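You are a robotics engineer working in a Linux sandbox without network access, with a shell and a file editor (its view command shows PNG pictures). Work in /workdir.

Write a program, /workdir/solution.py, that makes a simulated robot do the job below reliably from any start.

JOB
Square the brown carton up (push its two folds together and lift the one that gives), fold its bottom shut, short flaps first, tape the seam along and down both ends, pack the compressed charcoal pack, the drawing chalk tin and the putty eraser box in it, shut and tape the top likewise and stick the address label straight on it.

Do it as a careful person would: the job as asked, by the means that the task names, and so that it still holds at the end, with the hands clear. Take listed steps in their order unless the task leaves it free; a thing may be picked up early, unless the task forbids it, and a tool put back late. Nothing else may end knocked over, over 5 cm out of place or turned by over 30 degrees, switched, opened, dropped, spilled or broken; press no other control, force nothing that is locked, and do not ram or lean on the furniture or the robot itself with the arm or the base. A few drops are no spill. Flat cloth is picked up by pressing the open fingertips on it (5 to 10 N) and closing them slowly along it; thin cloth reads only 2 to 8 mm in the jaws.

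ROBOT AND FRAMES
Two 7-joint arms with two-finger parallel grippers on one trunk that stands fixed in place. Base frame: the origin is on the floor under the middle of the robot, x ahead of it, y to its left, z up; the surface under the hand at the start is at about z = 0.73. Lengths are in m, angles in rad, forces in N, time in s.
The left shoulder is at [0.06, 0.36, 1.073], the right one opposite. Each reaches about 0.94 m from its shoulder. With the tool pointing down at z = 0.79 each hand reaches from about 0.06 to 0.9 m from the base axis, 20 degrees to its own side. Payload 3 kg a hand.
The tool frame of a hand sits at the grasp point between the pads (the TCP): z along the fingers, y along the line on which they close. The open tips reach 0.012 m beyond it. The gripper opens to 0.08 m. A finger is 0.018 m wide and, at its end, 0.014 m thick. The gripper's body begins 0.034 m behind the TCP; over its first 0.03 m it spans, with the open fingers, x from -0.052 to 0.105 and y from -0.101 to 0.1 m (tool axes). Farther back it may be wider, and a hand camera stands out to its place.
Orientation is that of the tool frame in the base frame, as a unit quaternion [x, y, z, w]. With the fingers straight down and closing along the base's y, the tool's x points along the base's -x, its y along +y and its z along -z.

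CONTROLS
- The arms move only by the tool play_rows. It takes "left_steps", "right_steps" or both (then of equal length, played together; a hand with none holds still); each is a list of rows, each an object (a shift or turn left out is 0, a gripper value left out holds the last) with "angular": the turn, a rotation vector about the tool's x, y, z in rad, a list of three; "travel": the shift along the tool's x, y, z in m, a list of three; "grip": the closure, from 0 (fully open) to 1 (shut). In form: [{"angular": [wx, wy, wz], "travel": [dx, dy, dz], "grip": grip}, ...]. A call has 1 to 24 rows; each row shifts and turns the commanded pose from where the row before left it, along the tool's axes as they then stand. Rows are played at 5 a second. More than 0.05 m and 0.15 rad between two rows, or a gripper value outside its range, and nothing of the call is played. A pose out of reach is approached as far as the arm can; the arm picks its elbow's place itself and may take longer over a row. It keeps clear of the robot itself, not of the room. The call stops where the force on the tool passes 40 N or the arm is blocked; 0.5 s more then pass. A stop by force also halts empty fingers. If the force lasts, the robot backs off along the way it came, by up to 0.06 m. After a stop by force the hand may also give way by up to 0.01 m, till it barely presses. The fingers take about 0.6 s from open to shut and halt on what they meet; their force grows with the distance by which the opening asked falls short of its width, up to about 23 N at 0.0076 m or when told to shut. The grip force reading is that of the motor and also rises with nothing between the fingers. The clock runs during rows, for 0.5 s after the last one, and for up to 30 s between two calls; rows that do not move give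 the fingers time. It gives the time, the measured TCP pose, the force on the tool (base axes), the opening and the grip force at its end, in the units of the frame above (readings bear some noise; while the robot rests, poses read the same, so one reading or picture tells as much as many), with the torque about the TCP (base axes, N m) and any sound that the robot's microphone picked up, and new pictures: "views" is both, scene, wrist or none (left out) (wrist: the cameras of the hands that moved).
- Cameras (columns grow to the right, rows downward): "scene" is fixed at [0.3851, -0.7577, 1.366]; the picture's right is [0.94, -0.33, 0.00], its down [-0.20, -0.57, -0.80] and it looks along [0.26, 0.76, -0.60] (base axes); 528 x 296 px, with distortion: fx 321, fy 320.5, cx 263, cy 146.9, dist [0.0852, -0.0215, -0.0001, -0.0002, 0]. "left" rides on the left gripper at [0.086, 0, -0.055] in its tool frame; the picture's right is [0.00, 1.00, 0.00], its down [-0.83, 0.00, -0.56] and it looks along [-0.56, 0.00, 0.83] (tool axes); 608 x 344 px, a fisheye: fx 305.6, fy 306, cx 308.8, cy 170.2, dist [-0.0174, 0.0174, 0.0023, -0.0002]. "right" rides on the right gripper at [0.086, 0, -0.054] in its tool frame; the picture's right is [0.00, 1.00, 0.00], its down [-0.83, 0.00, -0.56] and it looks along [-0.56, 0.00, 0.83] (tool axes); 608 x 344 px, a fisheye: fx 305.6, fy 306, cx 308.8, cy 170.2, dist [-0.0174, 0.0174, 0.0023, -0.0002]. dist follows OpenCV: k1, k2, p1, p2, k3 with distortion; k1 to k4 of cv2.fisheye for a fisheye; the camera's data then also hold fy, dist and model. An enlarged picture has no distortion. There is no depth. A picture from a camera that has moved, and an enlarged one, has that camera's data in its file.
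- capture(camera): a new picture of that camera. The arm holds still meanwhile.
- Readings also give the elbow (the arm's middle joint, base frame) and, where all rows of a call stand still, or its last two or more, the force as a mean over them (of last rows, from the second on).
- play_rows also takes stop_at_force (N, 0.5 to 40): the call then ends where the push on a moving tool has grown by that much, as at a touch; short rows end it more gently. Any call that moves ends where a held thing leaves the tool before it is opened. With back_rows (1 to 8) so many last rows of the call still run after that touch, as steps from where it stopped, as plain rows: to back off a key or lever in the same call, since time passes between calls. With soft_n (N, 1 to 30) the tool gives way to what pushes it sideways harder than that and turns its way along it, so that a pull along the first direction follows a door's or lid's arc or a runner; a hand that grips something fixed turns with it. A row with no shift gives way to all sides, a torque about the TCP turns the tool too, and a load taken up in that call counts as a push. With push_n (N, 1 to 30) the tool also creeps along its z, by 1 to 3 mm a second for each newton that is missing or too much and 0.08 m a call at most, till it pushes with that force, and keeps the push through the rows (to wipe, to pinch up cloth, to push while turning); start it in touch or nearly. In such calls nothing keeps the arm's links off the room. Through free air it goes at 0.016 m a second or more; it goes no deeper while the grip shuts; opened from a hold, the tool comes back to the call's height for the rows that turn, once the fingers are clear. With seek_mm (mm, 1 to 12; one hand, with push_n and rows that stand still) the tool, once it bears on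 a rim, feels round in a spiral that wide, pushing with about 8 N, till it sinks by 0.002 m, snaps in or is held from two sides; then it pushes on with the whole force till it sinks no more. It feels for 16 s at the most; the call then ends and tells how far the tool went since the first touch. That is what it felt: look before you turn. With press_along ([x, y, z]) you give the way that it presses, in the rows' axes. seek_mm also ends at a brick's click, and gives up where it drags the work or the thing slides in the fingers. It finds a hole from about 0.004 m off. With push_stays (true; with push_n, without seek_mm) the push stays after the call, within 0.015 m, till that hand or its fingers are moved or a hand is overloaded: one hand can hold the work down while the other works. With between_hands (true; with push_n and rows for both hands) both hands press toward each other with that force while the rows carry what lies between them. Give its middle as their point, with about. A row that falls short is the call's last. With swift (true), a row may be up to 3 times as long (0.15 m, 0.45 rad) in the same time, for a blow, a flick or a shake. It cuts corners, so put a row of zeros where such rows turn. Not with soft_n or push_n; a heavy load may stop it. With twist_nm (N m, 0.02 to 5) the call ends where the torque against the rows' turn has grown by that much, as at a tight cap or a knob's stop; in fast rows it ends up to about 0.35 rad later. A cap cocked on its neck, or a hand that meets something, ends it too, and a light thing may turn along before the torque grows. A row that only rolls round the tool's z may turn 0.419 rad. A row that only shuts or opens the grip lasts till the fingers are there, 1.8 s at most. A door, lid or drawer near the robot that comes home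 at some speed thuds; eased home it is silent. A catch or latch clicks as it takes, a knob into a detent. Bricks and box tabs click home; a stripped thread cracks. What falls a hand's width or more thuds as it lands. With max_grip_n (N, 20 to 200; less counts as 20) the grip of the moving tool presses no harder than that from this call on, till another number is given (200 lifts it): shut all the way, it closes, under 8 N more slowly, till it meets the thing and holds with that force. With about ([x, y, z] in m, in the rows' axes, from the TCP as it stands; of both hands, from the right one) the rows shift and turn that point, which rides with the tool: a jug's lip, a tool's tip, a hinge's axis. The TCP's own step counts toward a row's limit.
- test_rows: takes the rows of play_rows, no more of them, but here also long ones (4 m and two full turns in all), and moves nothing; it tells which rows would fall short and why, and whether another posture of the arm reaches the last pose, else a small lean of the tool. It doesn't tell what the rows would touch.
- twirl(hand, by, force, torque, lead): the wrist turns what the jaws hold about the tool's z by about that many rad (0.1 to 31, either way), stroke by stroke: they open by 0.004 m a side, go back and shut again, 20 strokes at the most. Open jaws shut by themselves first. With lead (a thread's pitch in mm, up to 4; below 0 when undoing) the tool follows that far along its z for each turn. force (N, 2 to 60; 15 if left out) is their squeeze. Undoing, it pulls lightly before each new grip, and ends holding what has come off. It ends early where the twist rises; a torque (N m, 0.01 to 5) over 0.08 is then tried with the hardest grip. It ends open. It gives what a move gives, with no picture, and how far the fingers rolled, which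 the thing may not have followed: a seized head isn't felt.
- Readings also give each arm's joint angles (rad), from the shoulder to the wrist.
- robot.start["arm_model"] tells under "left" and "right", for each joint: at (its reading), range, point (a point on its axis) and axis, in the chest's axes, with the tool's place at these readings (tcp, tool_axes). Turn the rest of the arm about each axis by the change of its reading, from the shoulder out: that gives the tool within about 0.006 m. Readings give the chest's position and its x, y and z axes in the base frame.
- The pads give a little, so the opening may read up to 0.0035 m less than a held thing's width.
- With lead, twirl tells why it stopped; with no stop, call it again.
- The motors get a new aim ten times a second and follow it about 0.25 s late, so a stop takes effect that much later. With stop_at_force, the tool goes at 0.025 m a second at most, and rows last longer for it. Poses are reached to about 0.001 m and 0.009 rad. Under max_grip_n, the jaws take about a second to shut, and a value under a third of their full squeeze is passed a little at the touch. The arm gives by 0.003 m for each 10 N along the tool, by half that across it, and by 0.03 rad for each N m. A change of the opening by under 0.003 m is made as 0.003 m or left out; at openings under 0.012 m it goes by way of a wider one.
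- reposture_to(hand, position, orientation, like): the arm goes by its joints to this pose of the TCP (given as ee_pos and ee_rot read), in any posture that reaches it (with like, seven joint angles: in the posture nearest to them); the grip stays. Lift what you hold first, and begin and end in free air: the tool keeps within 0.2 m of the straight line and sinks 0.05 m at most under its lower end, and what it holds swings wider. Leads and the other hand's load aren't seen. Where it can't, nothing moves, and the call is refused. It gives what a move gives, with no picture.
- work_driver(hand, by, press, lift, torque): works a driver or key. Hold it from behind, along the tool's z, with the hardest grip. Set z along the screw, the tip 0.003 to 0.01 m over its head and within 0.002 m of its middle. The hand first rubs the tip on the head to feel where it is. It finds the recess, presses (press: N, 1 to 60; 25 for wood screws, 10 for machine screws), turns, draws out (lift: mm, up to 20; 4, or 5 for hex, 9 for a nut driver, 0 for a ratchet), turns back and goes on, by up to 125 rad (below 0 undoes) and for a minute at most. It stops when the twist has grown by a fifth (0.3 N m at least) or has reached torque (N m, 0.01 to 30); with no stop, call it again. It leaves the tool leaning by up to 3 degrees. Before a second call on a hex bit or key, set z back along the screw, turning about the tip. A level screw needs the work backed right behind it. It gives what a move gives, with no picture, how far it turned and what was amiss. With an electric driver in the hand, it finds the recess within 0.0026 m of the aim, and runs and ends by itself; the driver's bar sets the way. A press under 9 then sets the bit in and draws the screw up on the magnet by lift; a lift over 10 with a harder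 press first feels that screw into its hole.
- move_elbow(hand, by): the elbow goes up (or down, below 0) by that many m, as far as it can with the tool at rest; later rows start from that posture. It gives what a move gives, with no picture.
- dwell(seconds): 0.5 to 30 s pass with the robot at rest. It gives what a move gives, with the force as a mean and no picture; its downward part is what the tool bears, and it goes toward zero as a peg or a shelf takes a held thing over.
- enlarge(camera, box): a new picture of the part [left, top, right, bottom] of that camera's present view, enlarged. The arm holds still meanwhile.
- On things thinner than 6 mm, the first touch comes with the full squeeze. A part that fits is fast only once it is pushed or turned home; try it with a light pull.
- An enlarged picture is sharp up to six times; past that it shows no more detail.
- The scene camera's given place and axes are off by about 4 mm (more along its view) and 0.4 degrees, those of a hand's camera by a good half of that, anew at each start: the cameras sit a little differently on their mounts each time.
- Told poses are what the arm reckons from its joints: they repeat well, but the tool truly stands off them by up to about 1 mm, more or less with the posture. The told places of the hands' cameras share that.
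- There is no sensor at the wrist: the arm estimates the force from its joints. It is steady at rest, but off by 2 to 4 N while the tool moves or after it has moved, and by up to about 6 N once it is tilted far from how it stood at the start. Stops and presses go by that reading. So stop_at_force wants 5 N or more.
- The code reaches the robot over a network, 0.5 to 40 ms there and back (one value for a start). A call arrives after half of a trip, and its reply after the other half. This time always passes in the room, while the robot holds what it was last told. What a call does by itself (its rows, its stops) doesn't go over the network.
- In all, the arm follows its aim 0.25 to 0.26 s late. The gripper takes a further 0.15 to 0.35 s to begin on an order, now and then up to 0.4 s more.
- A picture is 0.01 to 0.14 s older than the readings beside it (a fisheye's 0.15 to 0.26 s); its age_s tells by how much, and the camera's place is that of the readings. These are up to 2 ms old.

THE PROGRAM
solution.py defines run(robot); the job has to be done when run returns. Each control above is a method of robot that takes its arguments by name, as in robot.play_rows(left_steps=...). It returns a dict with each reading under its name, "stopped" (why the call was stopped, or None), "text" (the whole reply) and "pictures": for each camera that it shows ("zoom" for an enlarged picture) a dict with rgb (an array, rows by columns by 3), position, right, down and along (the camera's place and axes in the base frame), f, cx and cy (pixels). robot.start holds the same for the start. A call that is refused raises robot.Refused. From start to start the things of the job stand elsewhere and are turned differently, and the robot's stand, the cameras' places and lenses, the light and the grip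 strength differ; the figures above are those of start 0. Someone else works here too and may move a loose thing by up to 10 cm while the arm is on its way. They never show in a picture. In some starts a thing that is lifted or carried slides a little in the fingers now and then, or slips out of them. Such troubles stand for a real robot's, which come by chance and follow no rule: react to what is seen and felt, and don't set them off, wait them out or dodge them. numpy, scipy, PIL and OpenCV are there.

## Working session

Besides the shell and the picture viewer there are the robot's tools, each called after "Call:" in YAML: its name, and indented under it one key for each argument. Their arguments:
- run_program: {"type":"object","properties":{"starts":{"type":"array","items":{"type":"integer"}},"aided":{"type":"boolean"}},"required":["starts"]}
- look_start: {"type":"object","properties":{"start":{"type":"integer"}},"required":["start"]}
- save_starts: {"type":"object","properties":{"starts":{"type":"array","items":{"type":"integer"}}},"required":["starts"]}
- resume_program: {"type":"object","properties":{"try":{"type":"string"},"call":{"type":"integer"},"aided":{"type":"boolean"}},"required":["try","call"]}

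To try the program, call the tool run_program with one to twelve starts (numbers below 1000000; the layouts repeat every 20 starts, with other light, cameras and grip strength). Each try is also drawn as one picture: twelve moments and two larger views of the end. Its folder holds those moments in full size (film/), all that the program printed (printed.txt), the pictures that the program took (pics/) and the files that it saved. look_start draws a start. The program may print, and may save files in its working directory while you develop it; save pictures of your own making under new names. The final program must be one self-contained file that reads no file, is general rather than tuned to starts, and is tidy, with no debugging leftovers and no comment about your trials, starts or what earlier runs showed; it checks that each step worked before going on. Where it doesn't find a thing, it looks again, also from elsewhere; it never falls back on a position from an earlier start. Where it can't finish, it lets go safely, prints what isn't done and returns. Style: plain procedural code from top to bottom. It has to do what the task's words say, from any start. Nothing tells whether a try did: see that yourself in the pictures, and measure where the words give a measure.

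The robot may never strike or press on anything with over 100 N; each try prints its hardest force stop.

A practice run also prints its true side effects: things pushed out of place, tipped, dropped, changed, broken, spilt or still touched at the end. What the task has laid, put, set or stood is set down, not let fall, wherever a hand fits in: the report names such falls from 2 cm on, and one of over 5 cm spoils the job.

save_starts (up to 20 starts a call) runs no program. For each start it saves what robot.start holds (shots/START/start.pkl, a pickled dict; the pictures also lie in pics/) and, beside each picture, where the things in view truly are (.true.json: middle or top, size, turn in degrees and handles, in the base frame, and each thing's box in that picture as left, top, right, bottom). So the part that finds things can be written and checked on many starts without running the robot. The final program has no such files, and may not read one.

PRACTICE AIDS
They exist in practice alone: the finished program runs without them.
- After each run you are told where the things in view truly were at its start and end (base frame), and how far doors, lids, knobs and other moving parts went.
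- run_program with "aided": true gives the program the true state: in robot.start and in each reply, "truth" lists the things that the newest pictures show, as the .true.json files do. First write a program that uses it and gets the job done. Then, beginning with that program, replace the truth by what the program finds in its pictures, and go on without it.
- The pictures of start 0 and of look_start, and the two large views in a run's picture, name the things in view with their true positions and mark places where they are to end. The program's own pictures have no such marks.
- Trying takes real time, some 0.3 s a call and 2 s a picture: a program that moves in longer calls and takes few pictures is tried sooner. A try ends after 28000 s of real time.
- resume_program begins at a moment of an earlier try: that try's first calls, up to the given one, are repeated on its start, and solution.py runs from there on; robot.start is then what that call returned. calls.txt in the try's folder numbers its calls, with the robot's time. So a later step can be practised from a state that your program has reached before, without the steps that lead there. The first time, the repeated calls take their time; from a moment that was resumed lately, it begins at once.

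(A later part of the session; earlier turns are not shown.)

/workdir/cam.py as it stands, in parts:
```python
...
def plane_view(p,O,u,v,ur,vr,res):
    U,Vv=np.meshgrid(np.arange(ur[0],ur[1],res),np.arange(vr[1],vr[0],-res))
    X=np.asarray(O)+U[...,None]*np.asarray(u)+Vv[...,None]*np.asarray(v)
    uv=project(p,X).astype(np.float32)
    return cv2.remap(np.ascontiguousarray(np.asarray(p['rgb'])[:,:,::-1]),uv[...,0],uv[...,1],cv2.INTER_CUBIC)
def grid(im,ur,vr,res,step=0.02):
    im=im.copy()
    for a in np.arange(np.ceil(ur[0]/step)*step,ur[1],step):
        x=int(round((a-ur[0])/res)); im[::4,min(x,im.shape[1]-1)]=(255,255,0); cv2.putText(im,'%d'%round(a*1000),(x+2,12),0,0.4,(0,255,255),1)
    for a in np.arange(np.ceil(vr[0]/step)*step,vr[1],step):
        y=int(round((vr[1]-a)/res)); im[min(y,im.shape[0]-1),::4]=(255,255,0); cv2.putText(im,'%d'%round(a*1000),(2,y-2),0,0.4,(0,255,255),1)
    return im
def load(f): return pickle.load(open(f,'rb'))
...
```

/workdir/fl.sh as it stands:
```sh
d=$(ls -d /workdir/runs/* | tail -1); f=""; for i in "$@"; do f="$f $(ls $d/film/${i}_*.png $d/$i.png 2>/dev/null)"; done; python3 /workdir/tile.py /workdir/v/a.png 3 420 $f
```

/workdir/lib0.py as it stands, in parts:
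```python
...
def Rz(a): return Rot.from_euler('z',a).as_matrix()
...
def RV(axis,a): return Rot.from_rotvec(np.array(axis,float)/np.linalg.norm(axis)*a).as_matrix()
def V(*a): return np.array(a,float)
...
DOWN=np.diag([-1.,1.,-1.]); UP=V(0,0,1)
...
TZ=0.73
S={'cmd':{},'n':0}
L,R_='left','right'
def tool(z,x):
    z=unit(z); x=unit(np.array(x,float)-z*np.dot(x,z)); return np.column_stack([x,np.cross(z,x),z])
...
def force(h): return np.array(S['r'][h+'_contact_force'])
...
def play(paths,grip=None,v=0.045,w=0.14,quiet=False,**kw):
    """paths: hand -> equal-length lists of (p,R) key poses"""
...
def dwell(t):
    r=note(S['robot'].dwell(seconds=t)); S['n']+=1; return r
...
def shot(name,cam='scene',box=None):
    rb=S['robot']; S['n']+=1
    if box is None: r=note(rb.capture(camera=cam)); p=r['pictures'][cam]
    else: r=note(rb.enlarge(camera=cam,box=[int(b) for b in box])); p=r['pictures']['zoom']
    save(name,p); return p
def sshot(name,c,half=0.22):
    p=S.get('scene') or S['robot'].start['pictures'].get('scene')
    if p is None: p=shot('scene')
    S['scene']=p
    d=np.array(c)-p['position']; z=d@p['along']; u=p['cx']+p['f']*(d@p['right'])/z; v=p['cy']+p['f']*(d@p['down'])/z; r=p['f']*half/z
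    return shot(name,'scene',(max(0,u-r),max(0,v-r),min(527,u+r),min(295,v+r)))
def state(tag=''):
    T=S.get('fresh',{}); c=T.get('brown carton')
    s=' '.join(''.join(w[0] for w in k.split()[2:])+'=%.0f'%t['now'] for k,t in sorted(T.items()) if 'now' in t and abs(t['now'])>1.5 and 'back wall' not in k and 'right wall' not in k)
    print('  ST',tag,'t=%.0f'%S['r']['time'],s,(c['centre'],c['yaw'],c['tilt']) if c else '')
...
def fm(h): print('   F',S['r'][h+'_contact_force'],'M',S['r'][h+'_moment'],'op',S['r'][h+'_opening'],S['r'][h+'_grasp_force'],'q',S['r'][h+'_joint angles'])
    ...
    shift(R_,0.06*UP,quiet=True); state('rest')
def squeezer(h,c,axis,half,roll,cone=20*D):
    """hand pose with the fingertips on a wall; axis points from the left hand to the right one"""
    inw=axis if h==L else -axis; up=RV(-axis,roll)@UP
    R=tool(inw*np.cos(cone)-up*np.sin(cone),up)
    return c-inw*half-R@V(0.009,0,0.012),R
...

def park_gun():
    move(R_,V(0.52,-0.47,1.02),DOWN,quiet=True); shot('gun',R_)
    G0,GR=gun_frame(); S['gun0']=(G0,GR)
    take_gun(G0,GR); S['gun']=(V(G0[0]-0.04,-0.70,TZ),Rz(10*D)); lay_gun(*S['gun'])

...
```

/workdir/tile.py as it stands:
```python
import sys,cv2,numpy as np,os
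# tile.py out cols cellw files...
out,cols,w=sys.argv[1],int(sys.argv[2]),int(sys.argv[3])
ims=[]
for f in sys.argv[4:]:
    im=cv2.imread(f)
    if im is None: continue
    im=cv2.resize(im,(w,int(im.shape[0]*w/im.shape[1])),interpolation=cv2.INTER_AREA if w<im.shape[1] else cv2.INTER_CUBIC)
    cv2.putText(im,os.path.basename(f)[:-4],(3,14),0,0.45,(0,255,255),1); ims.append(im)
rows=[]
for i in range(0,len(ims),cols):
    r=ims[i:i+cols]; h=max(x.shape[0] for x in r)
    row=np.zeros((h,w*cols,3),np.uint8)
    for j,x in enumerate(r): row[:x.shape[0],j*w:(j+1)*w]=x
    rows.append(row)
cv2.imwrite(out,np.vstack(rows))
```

View /workdir/v/a.png

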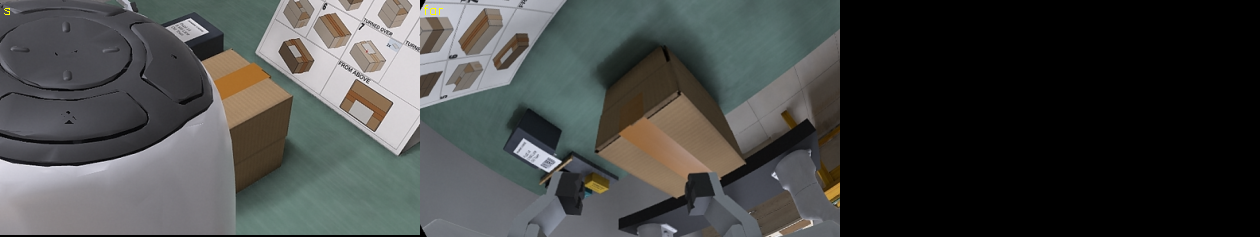

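```bash
cd /workdir; python3 -c "
import cam,cv2,numpy as np
p=cam.load('runs/042_start14/far.pkl')
a=cam.plane_view(p,(0.7305,-0.172,0.905),(0,1,0),(0,0,1),(-0.1,0.1),(-0.13,0.02),0.0005)
a=cv2.convertScaleAbs(a,alpha=2.2); a=cam.grid(a,(-0.1,0.1),(-0.13,0.02),0.0005)
b=cam.plane_view(p,(0.617,-0.172,0.9055),(0,1,0),(-1,0,0),(-0.1,0.1),(-0.13,0.02),0.0005)
cv2.imwrite('v/a.png',np.hstack([a,b]))"
```

```text
(no output)
```

View /workdir/v/a.png

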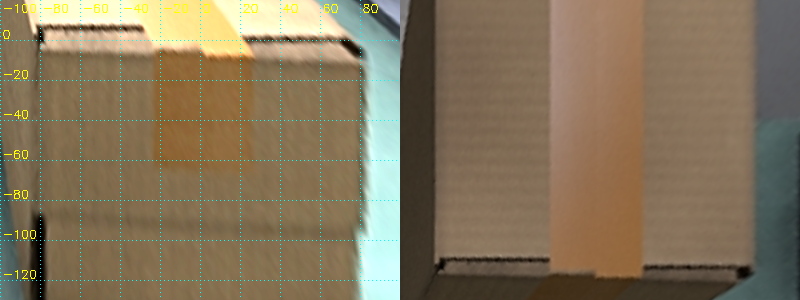

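```bash
cd /workdir; python3 - <<'EOF'
s=open('lib0.py').read()
a=s.index("def squeezer("); b=s.index("def park_gun(")
s=s[:a]+'''def squeezer(h,c,w,half,roll,cone):
    inw=-w if h==L else w; x=RV(w,roll*D)@-UP
    R=tool(inw*np.cos(cone*D)+x*np.sin(cone*D),x); e=-0.009*np.sign(cone)
    return c-inw*half+e*x-R@V(e,0,0.012),R
def flip(c,w,c1,pen=0.005,h0=0.115):
    sq=lambda seq:{h:[squeezer(h,V(*q[:2],TZ+z),w,0.0835+d,r,k) for q,z,d,r,k in seq] for h in (L,R_)}
    play(sq([(c,0.26,0.05,0,45),(c,h0,0.025,0,35)]),{L:0.15,R_:0.15}); state(); fm(L); fm(R_)
    play(sq([(c,h0,-pen,0,35)]),v=0.006); state('grip'); print(force(L),force(R_))
    play(sq([(c,0.15,-pen,0,35),(c,0.19,-pen,0,20),(c,0.19,-pen,0,0.01)]),v=0.015,w=0.08); state('up'); print(force(L),force(R_))
    for r0 in (0,45,90,135):
        play(sq([(c+(c1-c)*r/180,0.19,-pen,r,0) for r in range(r0+15,r0+46,15)]),w=0.1); state(r0+45); print(force(L),force(R_))
    h1=0.176-h0
    play(sq([(c1,0.19,-pen,180,-0.01),(c1,0.16,-pen,180,-22),(c1,h1+0.01,-pen,180,-22)]),v=0.02,w=0.08); state('low'); print(force(L),force(R_))
    play(sq([(c1,h1-0.001,-pen,180,-22)]),v=0.004); state('down'); fm(L); fm(R_)
    play(sq([(c1,h1,0.01,180,-22)]),v=0.004)
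    play(sq([(c1,h1+0.02,0.04,180,-22),(c1,0.25,0.08,180,-22)])); state()
'''+s[b:]
open('lib0.py','w').write(s)
EOF
cat > e1.py <<'EOF'
def job():
    S['hush']=1
    c=V(0.6175,-0.172,0.856); u=V(-1,0,0); w=V(0,1,0)
    play({R_:[(V(0.55,-0.5,1.05),Rz(60*D)@DOWN)],L:[(V(0.55,0.05,1.08),Rz(-60*D)@DOWN)]})
    flip(c,w,V(0.6,-0.2,0))
    sshot('s',c+V(0,0,0.0),0.3)
EOF
cat lib0.py e1.py > solution.py; tail -2 runs/042_start14/calls.txt
```

```text
112 213.2 s capture
113 217.1 s play_rows
```

Call:
resume_program:
  try: "042_start14"
  call: 113
  aided: true

```text
start 14: the program ran to its end; ended at 230 s after 6 calls; force stops 1, the hardest at 42 N; side effects: parcel back bottom is still touched; picture: runs/043_start14/film.png
truly, at the start (base frame, m): brown carton middle [0.643, -0.105, 0.732], turned -90.0 degrees; compressed charcoal pack middle [0.626, 0.267, 0.76], turned -90.0 degrees; brown carton inside top [0.603, -0.105, 0.813], turned -90.0 degrees; drawing chalk tin middle [0.536, 0.282, 0.759], turned -90.0 degrees; putty eraser box middle [0.546, 0.167, 0.765], turned 0.0 degrees; address label middle [0.76, 0.14, 0.805], turned -90.0 degrees; order board middle [0.581, 0.237, 0.746], turned -90.0 degrees; brown carton front bottom flap middle [0.557, -0.105, 0.732], turned to 0.0 degrees (shut 90.0, open 0.0); brown carton left bottom flap middle [0.561, -0.075, 0.738], turned to 0.0 degrees (shut 90.0, open 0.0); brown carton left wall middle [0.643, -0.075, 0.738], turned to 2.0 degrees (shut 90.0, open 0.0); brown carton back bottom flap middle [0.557, -0.265, 0.741], turned to 0.0 degrees (shut 90.0, open 0.0); brown carton back wall middle [0.643, -0.265, 0.741], turned to 178.0 degrees (shut 90.0, open 0.0);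 brown carton right bottom flap middle [0.561, -0.295, 0.735], turned to -0.0 degrees (shut 90.0, open 0.0); brown carton right wall middle [0.643, -0.295, 0.735], turned to 2.0 degrees (shut 90.0, open 0.0); brown carton left top flap middle [0.725, -0.075, 0.738], turned to 0.0 degrees (shut 90.0, open 0.0); brown carton front top flap middle [0.729, -0.105, 0.732], turned to 0.0 degrees (shut 90.0, open 0.0)
truly, at the end (base frame, m): brown carton middle [0.606, -0.256, 0.856], turned 0.0 degrees; brown carton front bottom flap middle [0.605, -0.216, 0.902], turned to 90.2 degrees (shut 90.0, open 0.0); brown carton back bottom flap middle [0.609, -0.133, 0.902], turned to 90.3 degrees (shut 90.0, open 0.0); brown carton back wall middle [0.609, -0.093, 0.856], turned to 91.4 degrees (shut 90.0, open 0.0); brown carton left bottom flap middle [0.536, -0.175, 0.898], turned to 90.0 degrees (shut 90.0, open 0.0); brown carton front top flap middle [0.606, -0.255, 0.77], turned to 1.4 degrees (shut 90.0, open 0.0); brown carton left wall middle [0.495, -0.175, 0.856], turned to 88.6 degrees (shut 90.0, open 0.0); brown carton back top flap middle [0.609, -0.091, 0.77], turned to -1.7 degrees (shut 90.0, open 0.0); brown carton left top flap middle [0.495, -0.175, 0.774], turned to -0.0 degrees (shut 90.0, open 0.0); leaflet middle [1.014, -0.16, 0.863], turned -90.0 degrees
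truly, parts that move: brown carton front bottom flap turns from 90 (shut) to 0 (open) degrees: 0 at the start, 0 to 90.3 on the way, 90.2 at the end; brown carton left bottom flap turns from 90 (shut) to 0 (open) degrees: 0 at the start, 0 to 90 on the way, 90 at the end; brown carton left wall turns from 90 (shut) to 0 (open) degrees: 2 at the start, 2 to 88.6 on the way, 88.6 at the end; brown carton back bottom flap turns from 90 (shut) to 0 (open) degrees: 0 at the start, 0 to 90.3 on the way, 90.3 at the end; brown carton back wall turns from 90 (shut) to 0 (open) degrees: 178 at the start, 91.4 to 178 on the way, 91.4 at the end; brown carton right bottom flap turns from 90 (shut) to 0 (open) degrees: -0 at the start, -0 to 90 on the way, 90 at the end; brown carton right wall turns from 90 (shut) to 0 (open) degrees: 2 at the start, 2 to 2 on the way, 2 at the end; brown carton left top flap turns from 90 (shut) to 0 (open) degrees: 0 at the start, 0 to 0 on the way, -0 at the end
  ST  t=223 bbf=90 btf=2 fbf=90 lw=89 rbf=90 ([0.616, -0.254, 0.856], 0.0, 90)
   F [1.7, 0.8, 0.8] M [0.07, -0.08, -0.03] op 0.068 0.0 q [-0.096, 0.813, 0.717, 1.85, 1.07, 0.447, -2.176]
   F [-2.7, 1.0, 3.7] M [-0.32, -0.41, -0.09] op 0.068 0.0 q [0.028, 0.529, -0.168, 2.033, 1.178, 1.197, -2.524]
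  ST grip t=224 bbf=90 fbf=90 lw=89 rbf=90 ([0.615, -0.253, 0.856], 0.0, 90)
[0.9 8.2 1.2] [-2.7 -5.4  3.8]
  ST up t=228 bbf=90 fbf=90 lw=89 rbf=90 ([0.614, -0.252, 0.856], 0.0, 90)
[1.8 0.2 1.8] [-0.7  1.4  0.8]
STOPPED stopped in row 9 (left hand): the force on the tool passed its limit at 42 N (the readings are from after the stop); the commanded pose is now the measured one
    left [ 0.6195 -0.0871  0.9385] aim [ 0.6131 -0.0885  0.92  ] F [1.4, 1.7, 6.1] M [-0.14, -0.4, 0.13] [-0.337, 1.026, 0.983, 1.789, 1.407, 0.759, -1.976]
    right [ 0.6143 -0.2703  0.9205] aim [ 0.6131 -0.2695  0.92  ] F [-3.4, 0.9, 1.4] M [-0.2, 0.01, -0.27] [-0.155, 0.627, -0.08, 1.965, 1.407, 1.723, -1.939]
  ST halt t=230 bbf=90 btf=-2 fbf=90 lbf=90 lw=89 rbf=90 ([0.606, -0.256, 0.856], 0.0, 90)
```

```bash
cd /workdir; cat > e1.py <<'EOF'
def job():
    S['hush']=1
    c=V(0.6175,-0.172,0.856); u=V(-1,0,0); w=V(0,1,0); pen=0.005; h0=0.115
    play({R_:[(V(0.55,-0.5,1.05),Rz(60*D)@DOWN)],L:[(V(0.55,0.05,1.08),Rz(-60*D)@DOWN)]})
    sq=lambda seq:{h:[squeezer(h,V(*q[:2],TZ+z),w,0.0835+d,r,k) for q,z,d,r,k in seq] for h in (L,R_)}
    play(sq([(c,0.26,0.05,0,45),(c,h0,0.025,0,35)]),{L:0.15,R_:0.15})
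    play(sq([(c,h0,-pen,0,35)]),v=0.006); state('grip'); print(force(L),force(R_))
    for z,k in ((0.12,35),(0.13,35),(0.15,35),(0.15,35),(0.15,28),(0.15,20),(0.15,10),(0.15,0.01),(0.17,0.01)):
        play(sq([(c,z,-pen,0,k)]),v=0.015,w=0.08); state((z,k)); print(force(L),force(R_))
    shot('l',L)
EOF
cat lib0.py e1.py > solution.py
```

```text
(no output)
```

Call:
resume_program:
  try: "042_start14"
  call: 113
  aided: true

```text
start 14: the program ran to its end; ended at 232 s after 13 calls; force stops 0; side effects: parcel is still touched; parcel back is still touched; picture: runs/044_start14/film.png
truly, at the start (base frame, m): brown carton middle [0.643, -0.105, 0.732], turned -90.0 degrees; compressed charcoal pack middle [0.626, 0.267, 0.76], turned -90.0 degrees; brown carton inside top [0.603, -0.105, 0.813], turned -90.0 degrees; drawing chalk tin middle [0.536, 0.282, 0.759], turned -90.0 degrees; putty eraser box middle [0.546, 0.167, 0.765], turned 0.0 degrees; address label middle [0.76, 0.14, 0.805], turned -90.0 degrees; order board middle [0.581, 0.237, 0.746], turned -90.0 degrees; brown carton front bottom flap middle [0.557, -0.105, 0.732], turned to 0.0 degrees (shut 90.0, open 0.0); brown carton left bottom flap middle [0.561, -0.075, 0.738], turned to 0.0 degrees (shut 90.0, open 0.0); brown carton left wall middle [0.643, -0.075, 0.738], turned to 2.0 degrees (shut 90.0, open 0.0); brown carton back bottom flap middle [0.557, -0.265, 0.741], turned to 0.0 degrees (shut 90.0, open 0.0); brown carton back wall middle [0.643, -0.265, 0.741], turned to 178.0 degrees (shut 90.0, open 0.0); brown carton right bottom flap middle [0.561, -0.295, 0.735], turned to -0.0 degrees (shut 90.0, open 0.0); brown carton right wall middle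 [0.643, -0.295, 0.735], turned to 2.0 degrees (shut 90.0, open 0.0); brown carton left top flap middle [0.725, -0.075, 0.738], turned to 0.0 degrees (shut 90.0, open 0.0); brown carton front top flap middle [0.729, -0.105, 0.732], turned to 0.0 degrees (shut 90.0, open 0.0)
truly, at the end (base frame, m): brown carton middle [0.615, -0.254, 0.876], turned 0.0 degrees; brown carton back wall middle [0.618, -0.09, 0.876], turned to 91.4 degrees (shut 90.0, open 0.0); brown carton front bottom flap middle [0.615, -0.213, 0.922], turned to 90.2 degrees (shut 90.0, open 0.0); brown carton back bottom flap middle [0.619, -0.131, 0.922], turned to 90.2 degrees (shut 90.0, open 0.0); brown carton back top flap middle [0.618, -0.09, 0.79], turned to 0.6 degrees (shut 90.0, open 0.0); brown carton front top flap middle [0.615, -0.253, 0.79], turned to 0.6 degrees (shut 90.0, open 0.0); brown carton left bottom flap middle [0.546, -0.173, 0.918], turned to 89.9 degrees (shut 90.0, open 0.0); brown carton left wall middle [0.505, -0.172, 0.876], turned to 88.6 degrees (shut 90.0, open 0.0); brown carton left top flap middle [0.505, -0.172, 0.794], turned to -0.0 degrees (shut 90.0, open 0.0); leaflet middle [1.014, -0.16, 0.863], turned -90.0 degrees
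truly, parts that move: brown carton front bottom flap turns from 90 (shut) to 0 (open) degrees: 0 at the start, 0 to 90.3 on the way, 90.2 at the end; brown carton left bottom flap turns from 90 (shut) to 0 (open) degrees: 0 at the start, 0 to 90 on the way, 89.9 at the end; brown carton left wall turns from 90 (shut) to 0 (open) degrees: 2 at the start, 2 to 88.6 on the way, 88.6 at the end; brown carton back bottom flap turns from 90 (shut) to 0 (open) degrees: 0 at the start, 0 to 90.3 on the way, 90.2 at the end; brown carton back wall turns from 90 (shut) to 0 (open) degrees: 178 at the start, 91.4 to 178 on the way, 91.4 at the end; brown carton right bottom flap turns from 90 (shut) to 0 (open) degrees: -0 at the start, -0 to 90 on the way, 89.9 at the end; brown carton right wall turns from 90 (shut) to 0 (open) degrees: 2 at the start, 2 to 88.6 on the way, 88.6 at the end; brown carton left top flap turns from 90 (shut) to 0 (open) degrees: 0 at the start, 0 to 0 on the way, -0 at the end
  ST grip t=224 bbf=90 fbf=90 lbf=90 lw=89 rbf=90 ([0.616, -0.254, 0.856], 0.0, 90)
[1.  8.1 0.7] [-1.6 -6.9  3.7]
  ST (0.12, 35) t=224 bbf=90 fbf=90 lbf=90 lw=89 rbf=90 ([0.616, -0.253, 0.856], 0.0, 90)
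[1.  8.8 0.6] [-3.7 -5.5  3.6]
  ST (0.13, 35) t=225 bbf=90 fbf=90 lbf=90 lw=89 rbf=90 ([0.616, -0.253, 0.856], 0.0, 90)
[0.9 8.5 0.4] [-3.8 -7.5  1.7]
  ST (0.15, 35) t=226 bbf=90 fbf=90 lbf=90 lw=89 rbf=90 ([0.616, -0.253, 0.856], 0.0, 90)
[ 1.1 10.2  1.4] [-1.3 -8.4  0.4]
  ST (0.15, 35) t=227 bbf=90 fbf=90 lbf=90 lw=89 rbf=90 ([0.616, -0.254, 0.856], 0.0, 90)
[1.1 9.8 1.6] [-1.6 -8.1  0.7]
  ST (0.15, 28) t=228 bbf=90 fbf=90 lbf=90 lw=89 rbf=90 ([0.616, -0.253, 0.856], 0.0, 90)
[1.  9.9 1.1] [-1.3 -8.7  2.9]
  ST (0.15, 20) t=229 bbf=90 fbf=90 lbf=90 lw=89 rbf=90 ([0.616, -0.254, 0.856], 0.0, 90)
[1.3 9.  0.5] [ 0.8 -7.8  1.7]
  ST (0.15, 10) t=230 bbf=90 fbf=90 lbf=90 lw=89 rbf=90 ([0.616, -0.254, 0.857], 0.0, 90)
[ 1.9 10.  -0.3] [-3.8 -9.2  1.8]
  ST (0.15, 0.01) t=231 bbf=90 fbf=90 lbf=90 lw=89 rbf=90 ([0.615, -0.254, 0.857], 0.0, 90)
[ 3.6 11.2  0.1] [-3.3 -9.3  2.9]
  ST (0.17, 0.01) t=232 bbf=90 fbf=90 lbf=90 lw=89 rbf=90 ([0.615, -0.254, 0.876], 0.0, 90)
[3.  9.8 1.1] [-2.5 -6.9  1.7]
```

```bash
cd /workdir; cat > e1.py <<'EOF'
def job():
    S['hush']=1
    c=V(0.6175,-0.172,0.856); u=V(-1,0,0); w=V(0,1,0); pen=0.005; h0=0.135
    play({R_:[(V(0.55,-0.5,1.05),Rz(60*D)@DOWN)],L:[(V(0.55,0.05,1.08),Rz(-60*D)@DOWN)]})
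    sq=lambda seq:{h:[squeezer(h,V(*q[:2],TZ+z),w,0.0835+d,r,k) for q,z,d,r,k in seq] for h in (L,R_)}
    play(sq([(c,0.26,0.05,0,45),(c,h0,0.025,0,35)]),{L:0.15,R_:0.15})
    def z(): return S['fresh'].get('brown carton',{'centre':[0,0,0]})['centre'][2]
    for k in (10,15,20,25,30,35,5):
        play(sq([(c,h0,0.004,0,k),(c,h0,-pen,0,k)]),v=0.006); 
        play(sq([(c,h0+0.015,-pen,0,k)]),v=0.005); a=z(); dwell(2); print(k,a,z(),force(L),force(R_))
        play(sq([(c,h0,-pen,0,k),(c,h0,0.004,0,k)]),v=0.005)
    play(sq([(c,h0,0.004,0,30)])); shot('l',L,(150,170,330,340))
EOF
cat lib0.py e1.py > solution.py
```

```text
(no output)
```

Call:
resume_program:
  try: "042_start14"
  call: 113
  aided: true

```text
start 14: the program ran to its end; ended at 270 s after 32 calls; force stops 0; side effects: none; picture: runs/045_start14/film.png
truly, at the start (base frame, m): brown carton middle [0.643, -0.105, 0.732], turned -90.0 degrees; compressed charcoal pack middle [0.626, 0.267, 0.76], turned -90.0 degrees; brown carton inside top [0.603, -0.105, 0.813], turned -90.0 degrees; drawing chalk tin middle [0.536, 0.282, 0.759], turned -90.0 degrees; putty eraser box middle [0.546, 0.167, 0.765], turned 0.0 degrees; address label middle [0.76, 0.14, 0.805], turned -90.0 degrees; order board middle [0.581, 0.237, 0.746], turned -90.0 degrees; brown carton front bottom flap middle [0.557, -0.105, 0.732], turned to 0.0 degrees (shut 90.0, open 0.0); brown carton left bottom flap middle [0.561, -0.075, 0.738], turned to 0.0 degrees (shut 90.0, open 0.0); brown carton left wall middle [0.643, -0.075, 0.738], turned to 2.0 degrees (shut 90.0, open 0.0); brown carton back bottom flap middle [0.557, -0.265, 0.741], turned to 0.0 degrees (shut 90.0, open 0.0); brown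 carton back wall middle [0.643, -0.265, 0.741], turned to 178.0 degrees (shut 90.0, open 0.0); brown carton right bottom flap middle [0.561, -0.295, 0.735], turned to -0.0 degrees (shut 90.0, open 0.0); brown carton right wall middle [0.643, -0.295, 0.735], turned to 2.0 degrees (shut 90.0, open 0.0); brown carton left top flap middle [0.725, -0.075, 0.738], turned to 0.0 degrees (shut 90.0, open 0.0); brown carton front top flap middle [0.729, -0.105, 0.732], turned to 0.0 degrees (shut 90.0, open 0.0)
truly, at the end (base frame, m): brown carton middle [0.615, -0.253, 0.856], turned 0.0 degrees; compressed charcoal pack middle [0.626, 0.267, 0.76], turned -90.0 degrees; brown carton inside top [0.615, -0.172, 0.896], turned 0.0 degrees; drawing chalk tin middle [0.536, 0.282, 0.759], turned -90.0 degrees; putty eraser box middle [0.546, 0.167, 0.765], turned 0.0 degrees; address label middle [0.76, 0.14, 0.805], turned -90.0 degrees; brown carton back wall middle [0.619, -0.09, 0.856], turned to 91.4 degrees (shut 90.0, open 0.0); brown carton front bottom flap middle [0.615, -0.213, 0.902], turned to 90.1 degrees (shut 90.0, open 0.0); brown carton back bottom flap middle [0.619, -0.13, 0.902], turned to 90.0 degrees (shut 90.0, open 0.0); brown carton back top flap middle [0.619, -0.09, 0.77], turned to 0.9 degrees (shut 90.0, open 0.0); brown carton front top flap middle [0.615, -0.253, 0.77], turned to 0.4 degrees (shut 90.0, open 0.0); brown carton left bottom flap middle [0.546, -0.172, 0.898], turned to 89.9 degrees (shut 90.0, open 0.0); brown carton left wall middle [0.505, -0.171, 0.856], turned to 88.6 degrees (shut 90.0, open 0.0); brown carton right top flap middle [0.729, -0.172, 0.774], turned to -0.0 degrees (shut 90.0, open 0.0); brown carton left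 top flap middle [0.505, -0.171, 0.774], turned to -0.0 degrees (shut 90.0, open 0.0); label feeder middle [0.786, 0.14, 0.767], turned -90.0 degrees
truly, parts that move: brown carton front bottom flap turns from 90 (shut) to 0 (open) degrees: 0 at the start, 0 to 90.3 on the way, 90.1 at the end; brown carton left bottom flap turns from 90 (shut) to 0 (open) degrees: 0 at the start, 0 to 90 on the way, 89.9 at the end; brown carton left wall turns from 90 (shut) to 0 (open) degrees: 2 at the start, 2 to 88.6 on the way, 88.6 at the end; brown carton back bottom flap turns from 90 (shut) to 0 (open) degrees: 0 at the start, 0 to 90.3 on the way, 90 at the end; brown carton back wall turns from 90 (shut) to 0 (open) degrees: 178 at the start, 91.4 to 178 on the way, 91.4 at the end; brown carton right bottom flap turns from 90 (shut) to 0 (open) degrees: -0 at the start, -0 to 90 on the way, 89.9 at the end; brown carton right wall turns from 90 (shut) to 0 (open) degrees: 2 at the start, 2 to 88.6 on the way, 88.6 at the end; brown carton left top flap turns from 90 (shut) to 0 (open) degrees: 0 at the start, 0 to 0 on the way, -0 at the end
10 0.87 0.87 [0.3 9.6 1.5] [-1.4 -7.8  1.2]
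15 0.872 0.872 [ 2.   8.9 -0.1] [-1.9 -8.5  2. ]
20 0.856 0.856 [0.5 7.8 0.6] [-2.3 -6.7  1.8]
25 0.857 0.856 [1.8 8.3 0.3] [-2.6 -8.5  2.7]
30 0.856 0.856 [0.3 9.9 0.6] [-1.9 -8.5  1.3]
35 0.856 0.856 [ 2.5  9.4 -0.2] [-0.6 -8.4  0.9]
5 0.87 0.871 [ 0.6 10.6  1.1] [-0.4 -9.8  0.6]
```

```bash
cd /workdir; sh fl.sh l 11
```

```text
(no output)
```

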